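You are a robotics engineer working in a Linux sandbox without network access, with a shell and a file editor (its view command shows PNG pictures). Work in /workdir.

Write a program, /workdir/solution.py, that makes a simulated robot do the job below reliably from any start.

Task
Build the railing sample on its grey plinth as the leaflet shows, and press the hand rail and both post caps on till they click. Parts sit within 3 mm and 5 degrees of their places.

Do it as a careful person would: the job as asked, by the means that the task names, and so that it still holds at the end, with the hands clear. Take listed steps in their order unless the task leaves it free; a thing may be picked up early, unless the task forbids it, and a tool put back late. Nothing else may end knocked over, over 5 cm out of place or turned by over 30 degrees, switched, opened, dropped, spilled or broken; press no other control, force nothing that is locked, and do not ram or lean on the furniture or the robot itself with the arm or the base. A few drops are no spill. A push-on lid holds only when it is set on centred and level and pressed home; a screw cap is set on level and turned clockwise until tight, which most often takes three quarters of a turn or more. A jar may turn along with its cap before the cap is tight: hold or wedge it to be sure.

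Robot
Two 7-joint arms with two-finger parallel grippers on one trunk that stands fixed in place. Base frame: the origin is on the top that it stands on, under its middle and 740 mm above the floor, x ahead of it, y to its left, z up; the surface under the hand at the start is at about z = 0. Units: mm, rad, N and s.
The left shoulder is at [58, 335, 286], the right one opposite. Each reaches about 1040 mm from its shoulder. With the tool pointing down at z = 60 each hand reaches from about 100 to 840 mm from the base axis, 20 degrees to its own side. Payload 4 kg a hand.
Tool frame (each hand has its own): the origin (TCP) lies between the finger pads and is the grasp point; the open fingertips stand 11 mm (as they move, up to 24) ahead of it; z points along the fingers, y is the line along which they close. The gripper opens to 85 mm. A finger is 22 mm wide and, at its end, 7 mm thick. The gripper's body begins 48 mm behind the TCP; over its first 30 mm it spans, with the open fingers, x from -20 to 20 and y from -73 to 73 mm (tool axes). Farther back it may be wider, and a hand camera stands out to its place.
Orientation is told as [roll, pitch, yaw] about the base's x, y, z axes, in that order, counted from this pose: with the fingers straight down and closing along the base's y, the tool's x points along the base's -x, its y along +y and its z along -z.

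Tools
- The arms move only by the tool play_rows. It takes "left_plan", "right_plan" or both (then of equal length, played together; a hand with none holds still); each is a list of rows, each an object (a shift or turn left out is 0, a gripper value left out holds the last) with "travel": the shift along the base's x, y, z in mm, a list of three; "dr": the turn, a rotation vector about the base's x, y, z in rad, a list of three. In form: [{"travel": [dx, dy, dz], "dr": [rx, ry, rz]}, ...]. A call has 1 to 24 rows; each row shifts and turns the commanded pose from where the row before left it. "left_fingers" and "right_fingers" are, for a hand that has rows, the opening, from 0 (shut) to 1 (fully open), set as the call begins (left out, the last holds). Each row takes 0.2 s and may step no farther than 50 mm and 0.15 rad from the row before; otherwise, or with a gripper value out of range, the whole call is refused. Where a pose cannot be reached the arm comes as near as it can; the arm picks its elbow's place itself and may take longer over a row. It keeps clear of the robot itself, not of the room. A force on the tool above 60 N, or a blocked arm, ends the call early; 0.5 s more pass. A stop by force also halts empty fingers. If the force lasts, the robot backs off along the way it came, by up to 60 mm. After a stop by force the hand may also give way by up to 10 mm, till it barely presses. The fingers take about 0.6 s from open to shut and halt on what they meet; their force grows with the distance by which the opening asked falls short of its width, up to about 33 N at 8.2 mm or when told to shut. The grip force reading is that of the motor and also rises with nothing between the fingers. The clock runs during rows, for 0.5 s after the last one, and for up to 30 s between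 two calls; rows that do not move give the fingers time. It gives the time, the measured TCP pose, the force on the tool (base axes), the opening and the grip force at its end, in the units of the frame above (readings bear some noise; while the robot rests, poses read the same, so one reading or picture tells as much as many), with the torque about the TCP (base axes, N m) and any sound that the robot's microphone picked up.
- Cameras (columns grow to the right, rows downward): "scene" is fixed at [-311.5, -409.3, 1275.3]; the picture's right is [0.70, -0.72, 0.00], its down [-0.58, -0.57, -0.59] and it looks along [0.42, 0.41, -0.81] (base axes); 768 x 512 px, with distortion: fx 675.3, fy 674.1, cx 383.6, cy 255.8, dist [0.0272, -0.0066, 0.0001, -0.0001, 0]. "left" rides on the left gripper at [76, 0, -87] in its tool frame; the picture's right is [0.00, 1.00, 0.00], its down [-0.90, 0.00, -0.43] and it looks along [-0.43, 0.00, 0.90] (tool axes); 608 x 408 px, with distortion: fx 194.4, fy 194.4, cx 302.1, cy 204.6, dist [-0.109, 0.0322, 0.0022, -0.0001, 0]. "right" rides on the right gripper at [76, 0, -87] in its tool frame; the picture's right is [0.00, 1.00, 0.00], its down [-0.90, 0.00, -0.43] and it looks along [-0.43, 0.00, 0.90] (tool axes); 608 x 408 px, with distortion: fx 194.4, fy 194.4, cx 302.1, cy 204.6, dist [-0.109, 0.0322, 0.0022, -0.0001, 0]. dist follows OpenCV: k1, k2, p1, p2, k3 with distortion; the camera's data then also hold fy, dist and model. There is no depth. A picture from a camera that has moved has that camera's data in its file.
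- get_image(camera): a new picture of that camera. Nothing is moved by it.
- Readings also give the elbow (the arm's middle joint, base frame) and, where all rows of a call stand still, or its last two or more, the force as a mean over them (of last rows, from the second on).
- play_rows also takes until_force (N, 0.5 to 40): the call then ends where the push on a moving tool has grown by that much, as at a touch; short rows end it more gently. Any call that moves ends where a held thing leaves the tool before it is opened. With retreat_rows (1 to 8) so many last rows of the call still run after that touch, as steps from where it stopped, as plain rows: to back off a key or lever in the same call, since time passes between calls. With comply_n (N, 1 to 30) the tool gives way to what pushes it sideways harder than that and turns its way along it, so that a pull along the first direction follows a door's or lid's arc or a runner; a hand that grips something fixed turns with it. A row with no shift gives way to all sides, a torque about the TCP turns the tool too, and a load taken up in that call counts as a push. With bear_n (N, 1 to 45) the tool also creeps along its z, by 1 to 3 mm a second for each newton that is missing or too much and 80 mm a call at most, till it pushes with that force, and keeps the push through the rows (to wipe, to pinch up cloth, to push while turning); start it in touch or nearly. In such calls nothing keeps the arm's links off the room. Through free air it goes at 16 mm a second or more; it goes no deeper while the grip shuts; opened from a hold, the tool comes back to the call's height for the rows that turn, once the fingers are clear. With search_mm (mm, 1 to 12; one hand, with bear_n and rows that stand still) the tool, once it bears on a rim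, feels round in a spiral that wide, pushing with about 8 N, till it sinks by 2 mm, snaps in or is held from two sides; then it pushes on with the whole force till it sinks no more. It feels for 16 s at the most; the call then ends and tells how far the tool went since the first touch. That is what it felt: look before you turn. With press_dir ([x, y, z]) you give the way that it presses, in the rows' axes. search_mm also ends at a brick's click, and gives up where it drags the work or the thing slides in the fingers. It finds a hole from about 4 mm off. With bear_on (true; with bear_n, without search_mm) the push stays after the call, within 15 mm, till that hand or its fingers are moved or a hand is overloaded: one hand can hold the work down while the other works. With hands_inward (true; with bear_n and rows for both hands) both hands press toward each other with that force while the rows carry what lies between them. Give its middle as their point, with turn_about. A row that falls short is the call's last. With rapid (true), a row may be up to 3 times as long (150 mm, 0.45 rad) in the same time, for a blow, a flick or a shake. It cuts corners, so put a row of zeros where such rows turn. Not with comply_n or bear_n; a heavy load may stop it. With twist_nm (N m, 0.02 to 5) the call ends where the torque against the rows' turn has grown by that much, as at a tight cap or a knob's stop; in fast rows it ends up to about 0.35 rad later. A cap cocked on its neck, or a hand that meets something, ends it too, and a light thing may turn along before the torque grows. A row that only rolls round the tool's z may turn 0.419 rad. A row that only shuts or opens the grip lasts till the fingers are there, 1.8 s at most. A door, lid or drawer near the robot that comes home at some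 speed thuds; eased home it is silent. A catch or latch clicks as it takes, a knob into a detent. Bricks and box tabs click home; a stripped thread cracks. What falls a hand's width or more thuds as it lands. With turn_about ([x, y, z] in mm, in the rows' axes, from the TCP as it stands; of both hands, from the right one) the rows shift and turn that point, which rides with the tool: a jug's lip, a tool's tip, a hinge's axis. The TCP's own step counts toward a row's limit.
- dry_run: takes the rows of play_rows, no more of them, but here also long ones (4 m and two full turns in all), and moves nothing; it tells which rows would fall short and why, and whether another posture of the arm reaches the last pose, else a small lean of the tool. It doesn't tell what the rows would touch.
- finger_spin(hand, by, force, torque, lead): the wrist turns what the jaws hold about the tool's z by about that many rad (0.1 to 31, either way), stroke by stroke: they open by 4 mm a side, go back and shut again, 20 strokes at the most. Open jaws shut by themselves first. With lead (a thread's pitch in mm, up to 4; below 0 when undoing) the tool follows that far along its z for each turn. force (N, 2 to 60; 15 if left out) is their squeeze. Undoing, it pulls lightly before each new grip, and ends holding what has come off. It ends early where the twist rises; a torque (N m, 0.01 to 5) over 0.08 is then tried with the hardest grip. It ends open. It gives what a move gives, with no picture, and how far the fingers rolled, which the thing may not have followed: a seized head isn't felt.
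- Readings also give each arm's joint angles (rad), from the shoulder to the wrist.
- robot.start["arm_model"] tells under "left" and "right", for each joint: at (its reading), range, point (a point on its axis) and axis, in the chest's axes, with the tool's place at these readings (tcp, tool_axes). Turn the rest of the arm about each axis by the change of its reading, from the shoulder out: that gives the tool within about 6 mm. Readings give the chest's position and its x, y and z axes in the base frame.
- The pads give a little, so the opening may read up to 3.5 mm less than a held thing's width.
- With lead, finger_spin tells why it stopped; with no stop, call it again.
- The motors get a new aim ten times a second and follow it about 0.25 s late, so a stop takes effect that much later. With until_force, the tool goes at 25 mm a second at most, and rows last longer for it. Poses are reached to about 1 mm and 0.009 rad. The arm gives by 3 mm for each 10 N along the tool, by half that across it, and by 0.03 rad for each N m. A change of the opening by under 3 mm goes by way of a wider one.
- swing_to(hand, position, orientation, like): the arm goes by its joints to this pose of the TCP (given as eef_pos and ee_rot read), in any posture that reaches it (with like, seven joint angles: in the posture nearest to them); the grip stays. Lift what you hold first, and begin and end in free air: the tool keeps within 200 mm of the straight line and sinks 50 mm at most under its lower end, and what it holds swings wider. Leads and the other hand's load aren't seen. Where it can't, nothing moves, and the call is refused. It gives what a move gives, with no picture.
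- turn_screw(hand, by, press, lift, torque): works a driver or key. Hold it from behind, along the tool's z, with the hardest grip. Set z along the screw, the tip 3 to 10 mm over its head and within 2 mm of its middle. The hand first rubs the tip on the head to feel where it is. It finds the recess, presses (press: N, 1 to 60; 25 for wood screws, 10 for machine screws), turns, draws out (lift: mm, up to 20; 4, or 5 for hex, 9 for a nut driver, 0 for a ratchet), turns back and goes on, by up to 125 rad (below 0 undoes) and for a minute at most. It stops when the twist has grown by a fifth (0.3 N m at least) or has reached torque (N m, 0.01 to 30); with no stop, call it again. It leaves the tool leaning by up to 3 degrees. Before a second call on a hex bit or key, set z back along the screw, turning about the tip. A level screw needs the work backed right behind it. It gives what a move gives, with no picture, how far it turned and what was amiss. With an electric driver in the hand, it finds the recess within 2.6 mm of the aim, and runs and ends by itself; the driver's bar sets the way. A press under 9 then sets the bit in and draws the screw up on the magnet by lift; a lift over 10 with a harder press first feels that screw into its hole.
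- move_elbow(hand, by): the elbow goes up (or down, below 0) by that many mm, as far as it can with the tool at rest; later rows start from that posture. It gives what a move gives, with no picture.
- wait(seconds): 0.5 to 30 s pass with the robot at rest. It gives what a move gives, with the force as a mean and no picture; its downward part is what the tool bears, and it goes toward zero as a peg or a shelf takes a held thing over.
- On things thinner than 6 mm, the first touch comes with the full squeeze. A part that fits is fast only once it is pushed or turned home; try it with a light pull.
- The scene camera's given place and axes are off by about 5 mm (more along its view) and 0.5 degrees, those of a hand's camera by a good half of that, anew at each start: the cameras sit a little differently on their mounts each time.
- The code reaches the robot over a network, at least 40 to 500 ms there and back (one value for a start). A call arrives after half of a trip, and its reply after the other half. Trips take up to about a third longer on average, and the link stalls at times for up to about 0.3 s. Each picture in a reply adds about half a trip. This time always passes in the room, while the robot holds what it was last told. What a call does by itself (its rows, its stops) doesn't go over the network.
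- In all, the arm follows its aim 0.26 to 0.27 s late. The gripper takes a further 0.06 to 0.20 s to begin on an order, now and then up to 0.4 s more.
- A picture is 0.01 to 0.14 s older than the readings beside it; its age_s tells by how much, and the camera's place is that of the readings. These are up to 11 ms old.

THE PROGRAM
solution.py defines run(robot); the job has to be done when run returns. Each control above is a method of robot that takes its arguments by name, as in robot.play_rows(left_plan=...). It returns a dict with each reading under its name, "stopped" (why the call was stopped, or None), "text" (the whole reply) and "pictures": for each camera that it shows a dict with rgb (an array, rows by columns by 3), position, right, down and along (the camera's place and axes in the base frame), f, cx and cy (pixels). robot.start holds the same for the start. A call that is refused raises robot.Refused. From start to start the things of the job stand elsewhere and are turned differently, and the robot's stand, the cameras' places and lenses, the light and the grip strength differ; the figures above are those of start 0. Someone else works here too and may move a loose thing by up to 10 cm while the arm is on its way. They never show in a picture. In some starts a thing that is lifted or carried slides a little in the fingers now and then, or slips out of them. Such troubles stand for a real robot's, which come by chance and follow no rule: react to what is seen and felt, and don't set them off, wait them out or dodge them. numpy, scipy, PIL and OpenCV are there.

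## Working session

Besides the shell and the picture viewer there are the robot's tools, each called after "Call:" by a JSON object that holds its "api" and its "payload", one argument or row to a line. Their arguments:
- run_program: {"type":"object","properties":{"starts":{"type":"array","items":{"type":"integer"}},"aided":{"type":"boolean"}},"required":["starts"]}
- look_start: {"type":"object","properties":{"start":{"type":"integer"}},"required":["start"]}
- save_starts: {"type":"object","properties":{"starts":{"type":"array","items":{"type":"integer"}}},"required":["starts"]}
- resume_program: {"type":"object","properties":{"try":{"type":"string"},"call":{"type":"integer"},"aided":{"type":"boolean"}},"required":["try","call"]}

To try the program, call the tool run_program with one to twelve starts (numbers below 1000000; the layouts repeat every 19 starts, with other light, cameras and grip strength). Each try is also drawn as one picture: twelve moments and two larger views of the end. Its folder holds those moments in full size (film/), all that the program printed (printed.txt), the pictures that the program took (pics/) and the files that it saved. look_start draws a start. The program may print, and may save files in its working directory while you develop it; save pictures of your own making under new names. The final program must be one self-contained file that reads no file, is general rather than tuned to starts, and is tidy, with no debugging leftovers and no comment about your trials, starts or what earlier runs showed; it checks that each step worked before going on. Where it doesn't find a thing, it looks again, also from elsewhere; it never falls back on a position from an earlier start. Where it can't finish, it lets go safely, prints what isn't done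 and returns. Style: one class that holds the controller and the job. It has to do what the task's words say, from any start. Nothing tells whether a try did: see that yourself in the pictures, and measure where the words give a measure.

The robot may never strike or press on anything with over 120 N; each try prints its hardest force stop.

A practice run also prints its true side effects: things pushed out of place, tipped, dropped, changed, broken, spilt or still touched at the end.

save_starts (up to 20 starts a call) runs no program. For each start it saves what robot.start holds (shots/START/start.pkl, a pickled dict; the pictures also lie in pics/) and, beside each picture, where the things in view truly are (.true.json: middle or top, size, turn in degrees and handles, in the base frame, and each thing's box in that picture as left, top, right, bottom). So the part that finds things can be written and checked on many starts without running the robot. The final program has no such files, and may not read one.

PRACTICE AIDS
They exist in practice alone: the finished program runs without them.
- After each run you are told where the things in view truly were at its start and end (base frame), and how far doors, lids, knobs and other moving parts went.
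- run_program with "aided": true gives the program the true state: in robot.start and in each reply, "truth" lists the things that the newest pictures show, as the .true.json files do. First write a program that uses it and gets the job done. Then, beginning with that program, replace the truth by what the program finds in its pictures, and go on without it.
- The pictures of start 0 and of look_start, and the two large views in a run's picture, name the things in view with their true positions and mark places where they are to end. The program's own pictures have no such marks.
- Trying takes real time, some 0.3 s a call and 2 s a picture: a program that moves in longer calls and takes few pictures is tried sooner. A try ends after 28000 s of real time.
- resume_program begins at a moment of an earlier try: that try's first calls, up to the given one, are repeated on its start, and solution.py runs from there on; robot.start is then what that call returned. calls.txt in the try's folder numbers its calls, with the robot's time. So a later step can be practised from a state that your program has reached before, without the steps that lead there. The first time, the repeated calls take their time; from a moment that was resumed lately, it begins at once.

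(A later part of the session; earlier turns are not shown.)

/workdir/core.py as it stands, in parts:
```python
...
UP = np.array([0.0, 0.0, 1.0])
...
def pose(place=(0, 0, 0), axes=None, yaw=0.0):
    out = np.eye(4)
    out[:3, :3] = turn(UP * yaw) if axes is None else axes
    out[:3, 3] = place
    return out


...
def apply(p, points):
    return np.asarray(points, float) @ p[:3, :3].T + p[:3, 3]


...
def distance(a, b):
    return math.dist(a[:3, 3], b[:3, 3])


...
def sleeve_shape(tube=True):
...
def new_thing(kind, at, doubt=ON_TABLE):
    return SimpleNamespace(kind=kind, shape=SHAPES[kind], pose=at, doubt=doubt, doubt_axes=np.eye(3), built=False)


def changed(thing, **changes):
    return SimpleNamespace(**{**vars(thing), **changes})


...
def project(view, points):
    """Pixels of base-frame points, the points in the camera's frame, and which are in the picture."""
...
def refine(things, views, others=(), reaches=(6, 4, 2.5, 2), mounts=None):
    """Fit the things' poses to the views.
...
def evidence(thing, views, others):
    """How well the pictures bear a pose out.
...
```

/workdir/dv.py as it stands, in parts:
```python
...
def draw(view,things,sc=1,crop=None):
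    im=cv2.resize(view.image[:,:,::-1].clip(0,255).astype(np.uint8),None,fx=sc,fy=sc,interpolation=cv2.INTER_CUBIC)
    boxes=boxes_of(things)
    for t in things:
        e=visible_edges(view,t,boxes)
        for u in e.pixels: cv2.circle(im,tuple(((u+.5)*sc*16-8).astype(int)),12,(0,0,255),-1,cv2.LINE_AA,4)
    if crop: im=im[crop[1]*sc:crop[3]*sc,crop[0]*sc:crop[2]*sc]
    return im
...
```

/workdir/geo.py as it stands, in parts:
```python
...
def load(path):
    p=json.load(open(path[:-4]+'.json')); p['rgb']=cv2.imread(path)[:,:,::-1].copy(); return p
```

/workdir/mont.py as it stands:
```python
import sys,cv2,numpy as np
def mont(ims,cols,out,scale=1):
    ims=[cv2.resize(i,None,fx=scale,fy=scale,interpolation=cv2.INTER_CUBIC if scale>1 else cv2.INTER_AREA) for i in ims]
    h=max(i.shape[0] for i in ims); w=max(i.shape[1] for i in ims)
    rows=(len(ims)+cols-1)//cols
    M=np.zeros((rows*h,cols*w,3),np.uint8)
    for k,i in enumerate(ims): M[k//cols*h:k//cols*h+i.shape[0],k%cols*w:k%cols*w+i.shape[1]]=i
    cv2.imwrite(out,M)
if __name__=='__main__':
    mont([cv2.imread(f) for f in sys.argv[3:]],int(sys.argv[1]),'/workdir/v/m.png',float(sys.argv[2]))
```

Call:
{"api": "run_program", "payload": {
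  "starts": [69,67,76,77,78,79,80,81]
}}

```text
start 69: the program ran to its end; ended at 139 s after 55 calls; force stops 0; side effects: none; picture: runs/026_start69/film.png
truly, at the start (base frame, mm): post skirt middle [207.0, 492.0, 9.0], turned 178.0 degrees; post sleeve middle [138.0, -160.0, 95.0], turned -71.0 degrees; foot block middle [447.0, 399.0, 12.0], turned -17.0 degrees; amber post light middle [80.0, 144.0, 21.0], turned -141.0 degrees; post skirt middle [404.0, 53.0, 9.0], turned 81.0 degrees; post sleeve middle [605.0, 150.0, 95.0], turned 82.0 degrees; foot block middle [457.0, 334.0, 12.0], turned 80.0 degrees; amber post light middle [171.0, 314.0, 21.0], turned 83.0 degrees; thick bottom rail middle [353.0, 573.0, 14.0], turned 1.0 degrees; silver top rail middle [314.0, 647.0, 9.0], turned 2.0 degrees; black baluster middle [300.0, -105.0, 71.0], turned -78.0 degrees; black baluster middle [335.0, -98.0, 71.0], turned -78.0 degrees; black baluster middle [370.0, -90.0, 71.0], turned -78.0 degrees; black baluster middle [405.0, -83.0, 71.0], turned -78.0 degrees; black baluster middle [441.0, -75.0, 71.0], turned -78.0 degrees; black baluster middle [476.0, -67.0, 71.0], turned -78.0 degrees
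truly, at the end (base frame, mm): post skirt middle [207.0, 492.0, 9.0], turned 178.0 degrees; post sleeve middle [138.0, -160.0, 95.0], turned -71.0 degrees; foot block middle [447.0, 399.0, 12.0], turned -17.0 degrees; amber post light middle [80.0, 144.0, 21.0], turned -141.0 degrees; post skirt middle [404.0, 53.0, 9.0], turned 81.0 degrees; post sleeve middle [605.0, 150.0, 95.0], turned 82.0 degrees; foot block middle [457.0, 334.0, 12.0], turned 80.0 degrees; amber post light middle [171.0, 314.0, 21.0], turned 83.0 degrees; thick bottom rail middle [353.0, 573.0, 14.0], turned 1.0 degrees; silver top rail middle [314.0, 647.0, 9.0], turned 2.0 degrees; black baluster middle [300.0, -105.0, 71.0], turned -78.0 degrees; black baluster middle [335.0, -98.0, 71.0], turned -78.0 degrees; black baluster middle [370.0, -90.0, 71.0], turned -78.0 degrees; black baluster middle [405.0, -83.0, 71.0], turned -78.0 degrees; black baluster middle [441.0, -75.0, 71.0], turned -78.0 degrees; black baluster middle [476.0, -67.0, 71.0], turned -78.0 degrees
[('sleeve', [136.0, -154.0], -161), ('sleeve', [604.0, 142.0], 82)]

start 67: the program ran to its end; ended at 107 s after 39 calls; force stops 0; side effects: none; picture: runs/026_start67/film.png
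truly, at the start (base frame, mm): post skirt middle [130.0, 245.0, 9.0], turned -72.0 degrees; post sleeve middle [496.0, 226.0, 95.0], turned 122.0 degrees; foot block middle [187.0, 164.0, 12.0], turned 46.0 degrees; amber post light middle [300.0, -337.0, 21.0], turned -18.0 degrees; post skirt middle [480.0, -95.0, 9.0], turned -66.0 degrees; post sleeve middle [616.0, 80.0, 95.0], turned -42.0 degrees; foot block middle [214.0, -131.0, 12.0], turned 74.0 degrees; amber post light middle [227.0, 40.0, 21.0], turned 159.0 degrees; thick bottom rail middle [407.0, 425.0, 14.0], turned 0.0 degrees; silver top rail middle [333.0, 522.0, 9.0], turned -14.0 degrees; black baluster middle [382.0, -186.0, 71.0], turned -121.0 degrees; black baluster middle [413.0, -204.0, 71.0], turned -121.0 degrees; black baluster middle [444.0, -223.0, 71.0], turned -121.0 degrees; black baluster middle [475.0, -241.0, 71.0], turned -121.0 degrees; black baluster middle [506.0, -260.0, 71.0], turned -121.0 degrees; black baluster middle [537.0, -278.0, 71.0], turned -121.0 degrees
truly, at the end (base frame, mm): post skirt middle [130.0, 245.0, 9.0], turned -72.0 degrees; post sleeve middle [496.0, 226.0, 95.0], turned 122.0 degrees; foot block middle [187.0, 164.0, 12.0], turned 46.0 degrees; amber post light middle [300.0, -337.0, 21.0], turned -18.0 degrees; post skirt middle [480.0, -95.0, 9.0], turned -66.0 degrees; post sleeve middle [616.0, 80.0, 95.0], turned -42.0 degrees; foot block middle [214.0, -131.0, 12.0], turned 74.0 degrees; amber post light middle [227.0, 40.0, 21.0], turned 159.0 degrees; thick bottom rail middle [407.0, 425.0, 14.0], turned 0.0 degrees; silver top rail middle [333.0, 522.0, 9.0], turned -14.0 degrees; black baluster middle [382.0, -186.0, 71.0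], turned -121.0 degrees; black baluster middle [413.0, -204.0, 71.0], turned -121.0 degrees; black baluster middle [444.0, -223.0, 71.0], turned -121.0 degrees; black baluster middle [475.0, -241.0, 71.0], turned -121.0 degrees; black baluster middle [506.0, -260.0, 71.0], turned -121.0 degrees; black baluster middle [537.0, -278.0, 71.0], turned -121.0 degrees
[('sleeve', [499.0, 220.0], 122), ('sleeve', [610.0, 84.0], -42)]

start 76: the program ran to its end; ended at 151 s after 53 calls; force stops 0; side effects: none; picture: runs/026_start76/film.png
truly, at the start (base frame, mm): post skirt middle [182.0, 308.0, 9.0], turned 42.0 degrees; post sleeve middle [165.0, 90.0, 95.0], turned 176.0 degrees; foot block middle [115.0, 452.0, 12.0], turned 115.0 degrees; amber post light middle [69.0, -123.0, 21.0], turned 148.0 degrees; post skirt middle [473.0, 229.0, 9.0], turned -13.0 degrees; post sleeve middle [358.0, -250.0, 95.0], turned -148.0 degrees; foot block middle [121.0, 147.0, 12.0], turned 117.0 degrees; amber post light middle [22.0, 100.0, 21.0], turned 137.0 degrees; thick bottom rail middle [330.0, 470.0, 14.0], turned 2.0 degrees; silver top rail middle [342.0, 552.0, 9.0], turned 0.0 degrees; black baluster middle [215.0, -47.0, 71.0], turned -103.0 degrees; black baluster middle [251.0, -55.0, 71.0], turned -103.0 degrees; black baluster middle [286.0, -63.0, 71.0], turned -103.0 degrees; black baluster middle [321.0, -71.0, 71.0], turned -103.0 degrees; black baluster middle [356.0, -79.0, 71.0], turned -103.0 degrees; black baluster middle [391.0, -88.0, 71.0], turned -103.0 degrees
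truly, at the end (base frame, mm): post skirt middle [182.0, 308.0, 9.0], turned 42.0 degrees; post sleeve middle [165.0, 90.0, 95.0], turned 176.0 degrees; foot block middle [115.0, 452.0, 12.0], turned 115.0 degrees; amber post light middle [69.0, -123.0, 21.0], turned 148.0 degrees; post skirt middle [473.0, 229.0, 9.0], turned -13.0 degrees; post sleeve middle [358.0, -250.0, 95.0], turned -148.0 degrees; foot block middle [121.0, 147.0, 12.0], turned 117.0 degrees; amber post light middle [22.0, 100.0, 21.0], turned 137.0 degrees; thick bottom rail middle [330.0, 470.0, 14.0], turned 2.0 degrees; silver top rail middle [342.0, 552.0, 9.0], turned 0.0 degrees; black baluster middle [215.0, -47.0, 71.0], turned -103.0 degrees; black baluster middle [251.0, -55.0, 71.0], turned -103.0 degrees; black baluster middle [286.0, -63.0, 71.0], turned -103.0 degrees; black baluster middle [321.0, -71.0, 71.0], turned -103.0 degrees; black baluster middle [356.0, -79.0, 71.0], turned -103.0 degrees; black baluster middle [391.0, -88.0, 71.0], turned -103.0 degrees
[('sleeve', [171.0, 90.0], 176), ('sleeve', [364.0, -246.0], -148)]

start 77: the program ran to its end; ended at 132 s after 48 calls; force stops 0; side effects: none; picture: runs/026_start77/film.png
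truly, at the start (base frame, mm): post skirt middle [157.0, 539.0, 9.0], turned -43.0 degrees; post sleeve middle [554.0, -148.0, 95.0], turned 170.0 degrees; foot block middle [574.0, 90.0, 12.0], turned 179.0 degrees; amber post light middle [516.0, -296.0, 21.0], turned 4.0 degrees; post skirt middle [219.0, -380.0, 9.0], turned 44.0 degrees; post sleeve middle [369.0, -356.0, 95.0], turned 115.0 degrees; foot block middle [228.0, -85.0, 12.0], turned 88.0 degrees; amber post light middle [532.0, -20.0, 21.0], turned -51.0 degrees; thick bottom rail middle [384.0, 367.0, 14.0], turned 0.0 degrees; silver top rail middle [403.0, 436.0, 9.0], turned -2.0 degrees; black baluster middle [205.0, -217.0, 71.0], turned -102.0 degrees; black baluster middle [241.0, -224.0, 71.0], turned -102.0 degrees; black baluster middle [276.0, -232.0, 71.0], turned -102.0 degrees; black baluster middle [311.0, -239.0, 71.0], turned -102.0 degrees; black baluster middle [346.0, -247.0, 71.0], turned -102.0 degrees; black baluster middle [381.0, -255.0, 71.0], turned -102.0 degrees
truly, at the end (base frame, mm): post skirt middle [157.0, 539.0, 9.0], turned -43.0 degrees; post sleeve middle [554.0, -148.0, 95.0], turned 170.0 degrees; foot block middle [574.0, 90.0, 12.0], turned 179.0 degrees; amber post light middle [516.0, -296.0, 21.0], turned 4.0 degrees; post skirt middle [219.0, -380.0, 9.0], turned 44.0 degrees; post sleeve middle [369.0, -356.0, 95.0], turned 115.0 degrees; foot block middle [228.0, -85.0, 12.0], turned 88.0 degrees; amber post light middle [532.0, -20.0, 21.0], turned -51.0 degrees; thick bottom rail middle [384.0, 367.0, 14.0], turned 0.0 degrees; silver top rail middle [403.0, 436.0, 9.0], turned -2.0 degrees; black baluster middle [205.0, -217.0, 71.0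], turned -102.0 degrees; black baluster middle [241.0, -224.0, 71.0], turned -102.0 degrees; black baluster middle [276.0, -232.0, 71.0], turned -102.0 degrees; black baluster middle [311.0, -239.0, 71.0], turned -102.0 degrees; black baluster middle [346.0, -247.0, 71.0], turned -102.0 degrees; black baluster middle [381.0, -255.0, 71.0], turned -102.0 degrees
[('sleeve', [561.0, -149.0], 170), ('sleeve', [372.0, -362.0], 115)]

start 78: the program ran to its end; ended at 140 s after 49 calls; force stops 0; side effects: none; picture: runs/026_start78/film.png
truly, at the start (base frame, mm): post skirt middle [238.0, 204.0, 9.0], turned -97.0 degrees; post sleeve middle [86.0, -205.0, 95.0], turned -108.0 degrees; foot block middle [223.0, -15.0, 12.0], turned 117.0 degrees; amber post light middle [507.0, -167.0, 21.0], turned -79.0 degrees; post skirt middle [274.0, -130.0, 9.0], turned 51.0 degrees; post sleeve middle [603.0, -109.0, 95.0], turned -96.0 degrees; foot block middle [196.0, 138.0, 12.0], turned -6.0 degrees; amber post light middle [258.0, 85.0, 21.0], turned 96.0 degrees; thick bottom rail middle [392.0, 336.0, 14.0], turned 4.0 degrees; silver top rail middle [407.0, 388.0, 9.0], turned 0.0 degrees; black baluster middle [235.0, -286.0, 71.0], turned -96.0 degrees; black baluster middle [270.0, -290.0, 71.0], turned -96.0 degrees; black baluster middle [306.0, -293.0, 71.0], turned -96.0 degrees; black baluster middle [342.0, -297.0, 71.0], turned -96.0 degrees; black baluster middle [378.0, -300.0, 71.0], turned -96.0 degrees; black baluster middle [414.0, -304.0, 71.0], turned -96.0 degrees
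truly, at the end (base frame, mm): post skirt middle [238.0, 204.0, 9.0], turned -97.0 degrees; post sleeve middle [86.0, -205.0, 95.0], turned -108.0 degrees; foot block middle [223.0, -15.0, 12.0], turned 117.0 degrees; amber post light middle [507.0, -167.0, 21.0], turned -79.0 degrees; post skirt middle [274.0, -130.0, 9.0], turned 51.0 degrees; post sleeve middle [603.0, -109.0, 95.0], turned -96.0 degrees; foot block middle [196.0, 138.0, 12.0], turned -6.0 degrees; amber post light middle [258.0, 85.0, 21.0], turned 96.0 degrees; thick bottom rail middle [392.0, 336.0, 14.0], turned 4.0 degrees; silver top rail middle [407.0, 388.0, 9.0], turned 0.0 degrees; black baluster middle [235.0, -286.0, 71.0], turned -96.0 degrees; black baluster middle [270.0, -290.0, 71.0], turned -96.0 degrees; black baluster middle [306.0, -293.0, 71.0], turned -96.0 degrees; black baluster middle [342.0, -297.0, 71.0], turned -96.0 degrees; black baluster middle [378.0, -300.0, 71.0], turned -96.0 degrees; black baluster middle [414.0, -304.0, 71.0], turned -96.0 degrees
[('sleeve', [88.0, -198.0], -108), ('sleeve', [604.0, -102.0], -95)]

start 79: the program ran to its end; ended at 136 s after 50 calls; force stops 0; side effects: none; picture: runs/026_start79/film.png
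truly, at the start (base frame, mm): post skirt middle [204.0, 81.0, 9.0], turned 168.0 degrees; post sleeve middle [522.0, -61.0, 95.0], turned -23.0 degrees; foot block middle [127.0, 107.0, 12.0], turned 95.0 degrees; amber post light middle [254.0, -171.0, 21.0], turned -118.0 degrees; post skirt middle [144.0, -85.0, 9.0], turned -163.0 degrees; post sleeve middle [616.0, -198.0, 95.0], turned -4.0 degrees; foot block middle [221.0, 246.0, 12.0], turned 97.0 degrees; amber post light middle [253.0, -2.0, 21.0], turned 163.0 degrees; thick bottom rail middle [403.0, 360.0, 14.0], turned 5.0 degrees; silver top rail middle [406.0, 419.0, 9.0], turned 1.0 degrees; black baluster middle [255.0, -275.0, 71.0], turned -100.0 degrees; black baluster middle [290.0, -282.0, 71.0], turned -100.0 degrees; black baluster middle [326.0, -288.0, 71.0], turned -100.0 degrees; black baluster middle [361.0, -294.0, 71.0], turned -100.0 degrees; black baluster middle [396.0, -301.0, 71.0], turned -100.0 degrees; black baluster middle [432.0, -307.0, 71.0], turned -100.0 degrees
truly, at the end (base frame, mm): post skirt middle [204.0, 81.0, 9.0], turned 168.0 degrees; post sleeve middle [522.0, -61.0, 95.0], turned -23.0 degrees; foot block middle [127.0, 107.0, 12.0], turned 95.0 degrees; amber post light middle [254.0, -171.0, 21.0], turned -118.0 degrees; post skirt middle [144.0, -85.0, 9.0], turned -163.0 degrees; post sleeve middle [616.0, -198.0, 95.0], turned -4.0 degrees; foot block middle [221.0, 246.0, 12.0], turned 97.0 degrees; amber post light middle [253.0, -2.0, 21.0], turned 163.0 degrees; thick bottom rail middle [403.0, 360.0, 14.0], turned 5.0 degrees; silver top rail middle [406.0, 419.0, 9.0], turned 1.0 degrees; black baluster middle [255.0, -275.0, 71.0],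 turned -100.0 degrees; black baluster middle [290.0, -282.0, 71.0], turned -100.0 degrees; black baluster middle [326.0, -288.0, 71.0], turned -100.0 degrees; black baluster middle [361.0, -294.0, 71.0], turned -100.0 degrees; black baluster middle [396.0, -301.0, 71.0], turned -100.0 degrees; black baluster middle [432.0, -307.0, 71.0], turned -100.0 degrees
[('sleeve', [516.0, -58.0], -23), ('sleeve', [609.0, -198.0], -4)]

start 80: the program ran to its end; ended at 134 s after 49 calls; force stops 0; side effects: none; picture: runs/026_start80/film.png
truly, at the start (base frame, mm): post skirt middle [259.0, 147.0, 9.0], turned -142.0 degrees; post sleeve middle [512.0, 134.0, 95.0], turned 123.0 degrees; foot block middle [151.0, 313.0, 12.0], turned -94.0 degrees; amber post light middle [138.0, -13.0, 21.0], turned 34.0 degrees; post skirt middle [134.0, -124.0, 9.0], turned -151.0 degrees; post sleeve middle [479.0, -109.0, 95.0], turned -66.0 degrees; foot block middle [506.0, 297.0, 12.0], turned 153.0 degrees; amber post light middle [263.0, -51.0, 21.0], turned 46.0 degrees; thick bottom rail middle [388.0, 442.0, 14.0], turned -1.0 degrees; silver top rail middle [407.0, 488.0, 9.0], turned 0.0 degrees; black baluster middle [282.0, -203.0, 71.0], turned -91.0 degrees; black baluster middle [318.0, -203.0, 71.0], turned -91.0 degrees; black baluster middle [354.0, -204.0, 71.0], turned -91.0 degrees; black baluster middle [390.0, -205.0, 71.0], turned -91.0 degrees; black baluster middle [426.0, -206.0, 71.0], turned -91.0 degrees; black baluster middle [462.0, -206.0, 71.0], turned -91.0 degrees
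truly, at the end (base frame, mm): post skirt middle [259.0, 147.0, 9.0], turned -142.0 degrees; post sleeve middle [512.0, 134.0, 95.0], turned 123.0 degrees; foot block middle [151.0, 313.0, 12.0], turned -94.0 degrees; amber post light middle [138.0, -13.0, 21.0], turned 34.0 degrees; post skirt middle [134.0, -124.0, 9.0], turned -151.0 degrees; post sleeve middle [479.0, -109.0, 95.0], turned -66.0 degrees; foot block middle [506.0, 297.0, 12.0], turned 153.0 degrees; amber post light middle [263.0, -51.0, 21.0], turned 46.0 degrees; thick bottom rail middle [388.0, 442.0, 14.0], turned -1.0 degrees; silver top rail middle [407.0, 488.0, 9.0], turned 0.0 degrees; black baluster middle [282.0, -203.0, 71.0], turned -91.0 degrees; black baluster middle [318.0, -203.0, 71.0], turned -91.0 degrees; black baluster middle [354.0, -204.0, 71.0], turned -91.0 degrees; black baluster middle [390.0, -205.0, 71.0], turned -91.0 degrees; black baluster middle [426.0, -206.0, 71.0], turned -91.0 degrees; black baluster middle [462.0, -206.0, 71.0], turned -91.0 degrees
[('sleeve', [475.0, -103.0], -66), ('sleeve', [515.0, 128.0], 123)]

start 81: the program ran to its end; ended at 134 s after 52 calls; force stops 0; side effects: none; picture: runs/026_start81/film.png
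truly, at the start (base frame, mm): post skirt middle [265.0, -5.0, 9.0], turned 130.0 degrees; post sleeve middle [650.0, 52.0, 95.0], turned -4.0 degrees; foot block middle [159.0, 117.0, 12.0], turned -28.0 degrees; amber post light middle [577.0, -49.0, 21.0], turned 170.0 degrees; post skirt middle [115.0, -218.0, 9.0], turned -172.0 degrees; post sleeve middle [482.0, -178.0, 95.0], turned 11.0 degrees; foot block middle [496.0, 167.0, 12.0], turned -139.0 degrees; amber post light middle [247.0, 80.0, 21.0], turned -10.0 degrees; thick bottom rail middle [376.0, 309.0, 14.0], turned -2.0 degrees; silver top rail middle [382.0, 362.0, 9.0], turned -1.0 degrees; black baluster middle [235.0, -338.0, 71.0], turned -103.0 degrees; black baluster middle [271.0, -346.0, 71.0], turned -103.0 degrees; black baluster middle [306.0, -353.0, 71.0], turned -103.0 degrees; black baluster middle [341.0, -361.0, 71.0], turned -103.0 degrees; black baluster middle [376.0, -369.0, 71.0], turned -103.0 degrees; black baluster middle [411.0, -377.0, 71.0], turned -103.0 degrees
truly, at the end (base frame, mm): post skirt middle [265.0, -5.0, 9.0], turned 130.0 degrees; post sleeve middle [650.0, 52.0, 95.0], turned -4.0 degrees; foot block middle [159.0, 117.0, 12.0], turned -28.0 degrees; amber post light middle [577.0, -49.0, 21.0], turned 170.0 degrees; post skirt middle [115.0, -218.0, 9.0], turned -172.0 degrees; post sleeve middle [482.0, -178.0, 95.0], turned 11.0 degrees; foot block middle [496.0, 167.0, 12.0], turned -139.0 degrees; amber post light middle [247.0, 80.0, 21.0], turned -10.0 degrees; thick bottom rail middle [376.0, 309.0, 14.0], turned -2.0 degrees; silver top rail middle [382.0, 362.0, 9.0], turned -1.0 degrees; black baluster middle [235.0, -338.0, 71.0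], turned -103.0 degrees; black baluster middle [271.0, -346.0, 71.0], turned -103.0 degrees; black baluster middle [306.0, -353.0, 71.0], turned -103.0 degrees; black baluster middle [341.0, -361.0, 71.0], turned -103.0 degrees; black baluster middle [376.0, -369.0, 71.0], turned -103.0 degrees; black baluster middle [411.0, -377.0, 71.0], turned -103.0 degrees
the left arm was held up on its way
[('sleeve', [475.0, -180.0], 11), ('sleeve', [644.0, 53.0], -3)]
```

```bash
cd /workdir && cat > t46.py <<'E'
from dv import *
def data(n):
    d=pickle.load(open(glob.glob(f'runs/02[67]_start{n}/data.pkl')[0],'rb'))
    for v in d['survey']+[c[3] for c in d['close']]: v.image=v.image.astype(np.float32)
    d['things']=[new_thing(k,p) for k,p in d['things']]
    return d
def crop(v,p,r=60,sc=3,things=()):
    px=project(v,np.array([p]))[0][0].astype(int); im=draw(v,things,sc) if things else cv2.resize(v.image[:,:,::-1].clip(0,255).astype(np.uint8),None,fx=sc,fy=sc,interpolation=cv2.INTER_CUBIC)
    im=np.pad(im,((r*sc,r*sc),(r*sc,r*sc),(0,0))); x,y=np.clip(px,0,[607,407])*sc
    return im[y:y+2*r*sc,x:x+2*r*sc]
if __name__=='__main__':
    d=data(69); s=[t for t in d['things'] if t.kind=='sleeve'][0]; others=[t for t in d['things'] if t is not s]
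    V=sorted(d['survey'],key=lambda v:distance(v.camera,s.pose))
    br=changed(sleeve_shape(tube=False),boxes=s.shape.boxes)
    for q in range(4):
        t=changed(s,shape=br,pose=s.pose@pose(yaw=q*math.pi/2)); e=evidence(t,V,others); print(q,vars(e),[round(evidence(t,[v],others).seen,1) for v in V[:6]])
    ims=[crop(v,apply(s.pose,UP*100),55,2) for v in V[:6]+[c[3] for c in d['close'] if c[1]=='sleeve']]
    cv2.imwrite('v/m.png',np.vstack([np.hstack(ims[:5]),np.hstack((ims[5:]+ims)[:5])]))
E
python t46.py
```

```text
0 {'seen': np.float64(0.5654579151834797), 'support': np.float64(0.63707724045599), 'presence': np.float64(0.5520515633625006), 'merit': np.float64(0.5520515633625006)} [0.0, 0.0, 0.0, 0.0, 0.0, 0.0]
1 {'seen': np.float64(18.871809486481407), 'support': np.float64(0.8088406313767432), 'presence': np.float64(0.8088406313767432), 'merit': np.float64(0.8088406313767432)} [np.float64(11.6), 0.0, np.float64(2.6), np.float64(1.6), np.float64(2.4), 0.0]
2 {'seen': np.float64(35.57915006427951), 'support': np.float64(0.3138145416643141), 'presence': np.float64(0.13785881684575677), 'merit': np.float64(0.13785881684575677)} [np.float64(13.0), 0.0, np.float64(7.8), np.float64(5.3), np.float64(7.3), 0.0]
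3 {'seen': np.float64(22.05156063632263), 'support': np.float64(0.2605214148212611), 'presence': np.float64(0.08903713018350168), 'merit': np.float64(0.08903713018350168)} [np.float64(2.5), 0.0, np.float64(5.3), np.float64(2.5), np.float64(6.4), 0.0]
```

View /workdir/v/m.png

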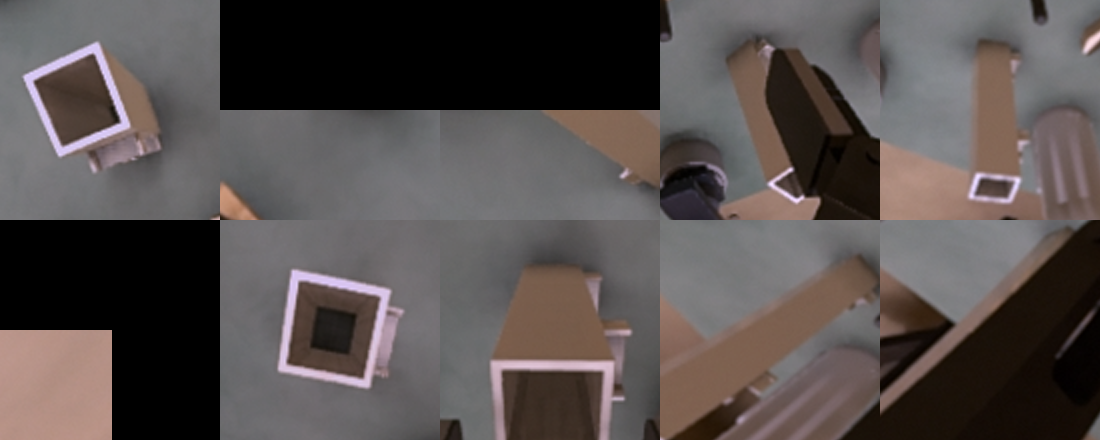

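```bash
cd /workdir && cat > t47.py <<'E'
from t46 import *
for n in (69,67,76,77,78,79,80,81):
    d=data(n)
    for s in [t for t in d['things'] if t.kind=='sleeve']:
        others=[t for t in d['things'] if t is not s]
        br=changed(sleeve_shape(tube=False),boxes=s.shape.boxes)
        def sc(V,at):
            E=[evidence(changed(s,shape=br,pose=at@pose(yaw=q*math.pi/2)),V,others) for q in range(4)]
            return np.array([(e.presence-0.4)*e.seen for e in E]).round(1)
        out=[sc(d['survey'],s.pose)]
        for c in d['close']:
            if c[1]=='sleeve' and distance(c[2],s.pose)<1:
                t=changed(s); refine([t],[c[3]],others); out+=[c[0],sc([c[3]],t.pose)]
        print(n,*out)
E
python t47.py; cat > t48.py <<'E'
from t46 import *
ims=[]
for n in (67,76,80):
    d=data(n); s=[t for t in d['things'] if t.kind=='hand rail'][0]
    row=[draw(c[3],[s],1)[:,150:460] for c in d['close'] if c[1]=='hand rail']
    if len(row)==3: ims.append(np.hstack(row))
cv2.imwrite('v/m.png',np.vstack(ims))
E
python t48.py
```

```text
69 [ 0.1  7.7 -9.3 -6.9] over [-0. -0. -0. -0.] pick [-0.   2.7 -4.6 -4. ]
69 [ 20.4 -25.9 -11.6  -2. ] over [-0. -0. -0. -0.] pick [ 3.5 -3.6 -0.  -3.4]
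67 [ 30.4 -33.4 -17.   -2.9] over [-0. -0. -0. -0.] pick [ 1.9 -0.  -3.8 -2.3]
67 [ 18.1  -5.1 -23.3 -26.8] over [-0. -0. -0. -0.] pick [ 2.1 -2.6 -3.8 -0. ]
76 [  3.7 -10.4 -31.1 -11.9] over [-0. -0. -0. -0.] pick [-0.  -4.  -5.7 -2.6]
76 [ 12.3  -8.9 -19.1 -23.4] over [-0. -0. -0. -0.] pick [ 2.9 -5.2 -3.1 -0. ]
77 [ 34.4 -27.5  -2.6 -14.9] over [-0. -0. -0. -0.] pick [ 3.2 -4.5 -3.3 -0. ]
77 [ 17.2  -7.3  -8.2 -18.4] over [-0. -0. -0. -0.] pick [ 3.5 -3.9 -2.5 -0. ]
78 [  9.3 -12.9  -7.4  -0.2] over [-0.  -2.6 -3.6 -0.8] pick [-0.  -4.7 -0.9 -4.5]
78 [ 22.1  -1.7 -15.9 -21.1] over [-0. -0. -0. -0.] pick [-0.  -2.5 -3.5 -3.6]
79 [ 11.7 -11.7 -28.1 -21.2] over [-0. -0. -0. -0.] pick [ 6.  -3.4 -0.  -3.1]
79 [  5.6 -14.9 -21.  -14.5] over [-0. -0. -0. -0.] pick [ 2.7 -3.6 -0.  -4.2]
80 [ 10.7  -5.9 -20.5 -23.6] over [-0. -0. -0. -0.] pick [ 5.1 -1.1 -0.  -3.8]
80 [ 21.5 -26.6 -15.2  -3.7] over [-0. -0. -0. -0.] pick [-0.  -3.4 -3.4 -1.7]
81 [ 11.2 -20.9 -35.6 -15.8] over [-0. -0. -0. -0.] pick [ 3.3 -0.  -3.3 -4.2]
81 [  5.1  -6.6 -18.7 -13.1] over [-0. -0. -0. -0.] pick [ 5.3 -3.6 -0.  -2.8]
```

View /workdir/v/m.png

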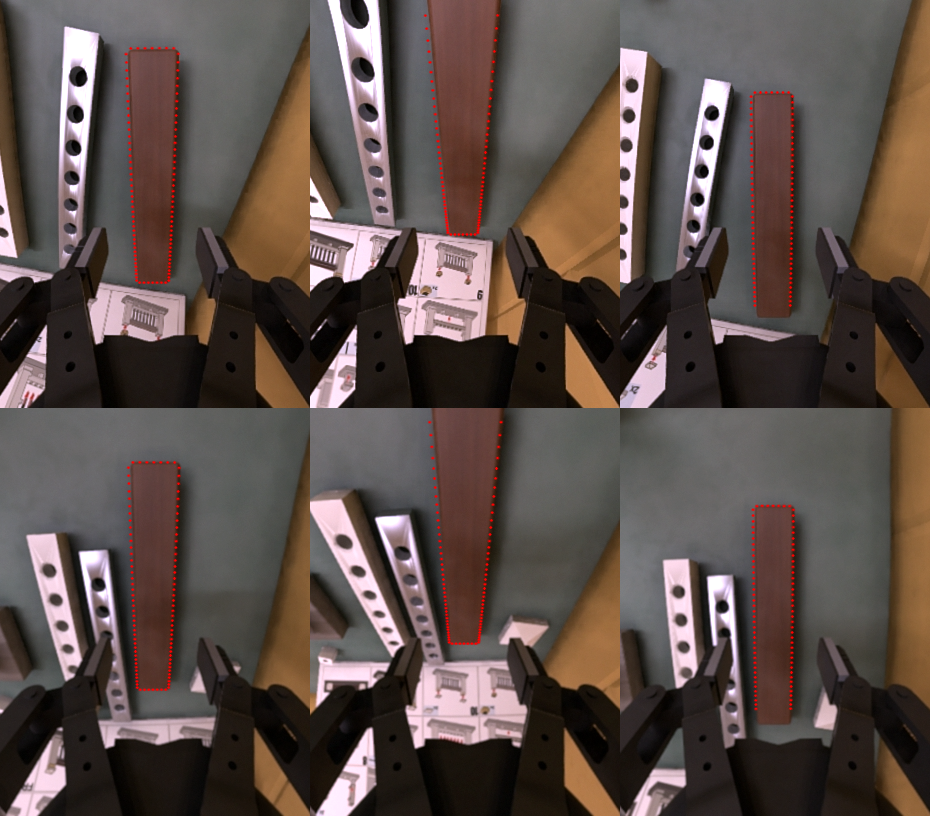

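```bash
cd /workdir; ls; wc -l src/*.py; diff -r src src_v7 && echo same; cat build.py; cat ed.py
```

```text
__pycache__
base.py
build.py
core.py
devshapes.py
dv.py
e1.py
ed.py
ex.py
ex2.py
geo.py
kin0.py
m1.pkl
m1.py
m2.pkl
m2.py
m3.py
m4.pkl
m4.py
mont.py
p1.py
pics
runs
shots
solution.py
src
src_old
src_v2
src_v3
src_v4
src_v5
src_v6
src_v7
st.py
start0
t1.py
t10.py
t11.py
t12.py
t13.py
t14.py
t15.py
t16.py
t17.py
t18.py
t19.py
t2.py
t20.py
t21.py
t22.py
t23.py
t24.py
t25.py
t26.py
t27.py
t28.py
t29.py
t3.py
t30.py
t31.py
t32.py
t33.py
t34.py
t35.py
t36.py
t37.py
t38.py
t4.py
t40.py
t41.py
t42.py
t43.py
t44.py
t45.py
t46.py
t47.py
t48.py
t5.py
t6.py
t7.py
t8.py
t9.py
v
x_data.py
x_dev.py
x_noise.py
x_survey.py
x_t.py
    93 src/a_head.py
   290 src/b_shapes.py
   148 src/c_vision.py
   222 src/d_find.py
   186 src/e_arm.py
   221 src/f_motion.py
   292 src/g_seeing.py
   251 src/h_plan.py
   358 src/i_handle.py
  2061 total
same
import sys,glob,os
s=''.join(open(p).read() for p in sorted(glob.glob('/workdir/src/*.py')))
open('/workdir/core.py','w').write(s)
if len(sys.argv)>1: s+='\n\n'+open(sys.argv[1]).read().replace('@RESUME@','/workdir/runs/'+sys.argv[2] if len(sys.argv)>2 else '').replace('@CHAOS@',os.environ.get('CHAOS','0'))
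open('/workdir/solution.py','w').write(s)
def sub(f,a,b):
    f='/workdir/'+f; s=open(f).read(); assert s.count(a)==1,(f,a,s.count(a)); open(f,'w').write(s.replace(a,b))
def between(f,a,z,b):
    f='/workdir/'+f; s=open(f).read(); i=s.index(a); j=s.index(z,i) if z else len(s); open(f,'w').write(s[:i]+b+s[j:])
```

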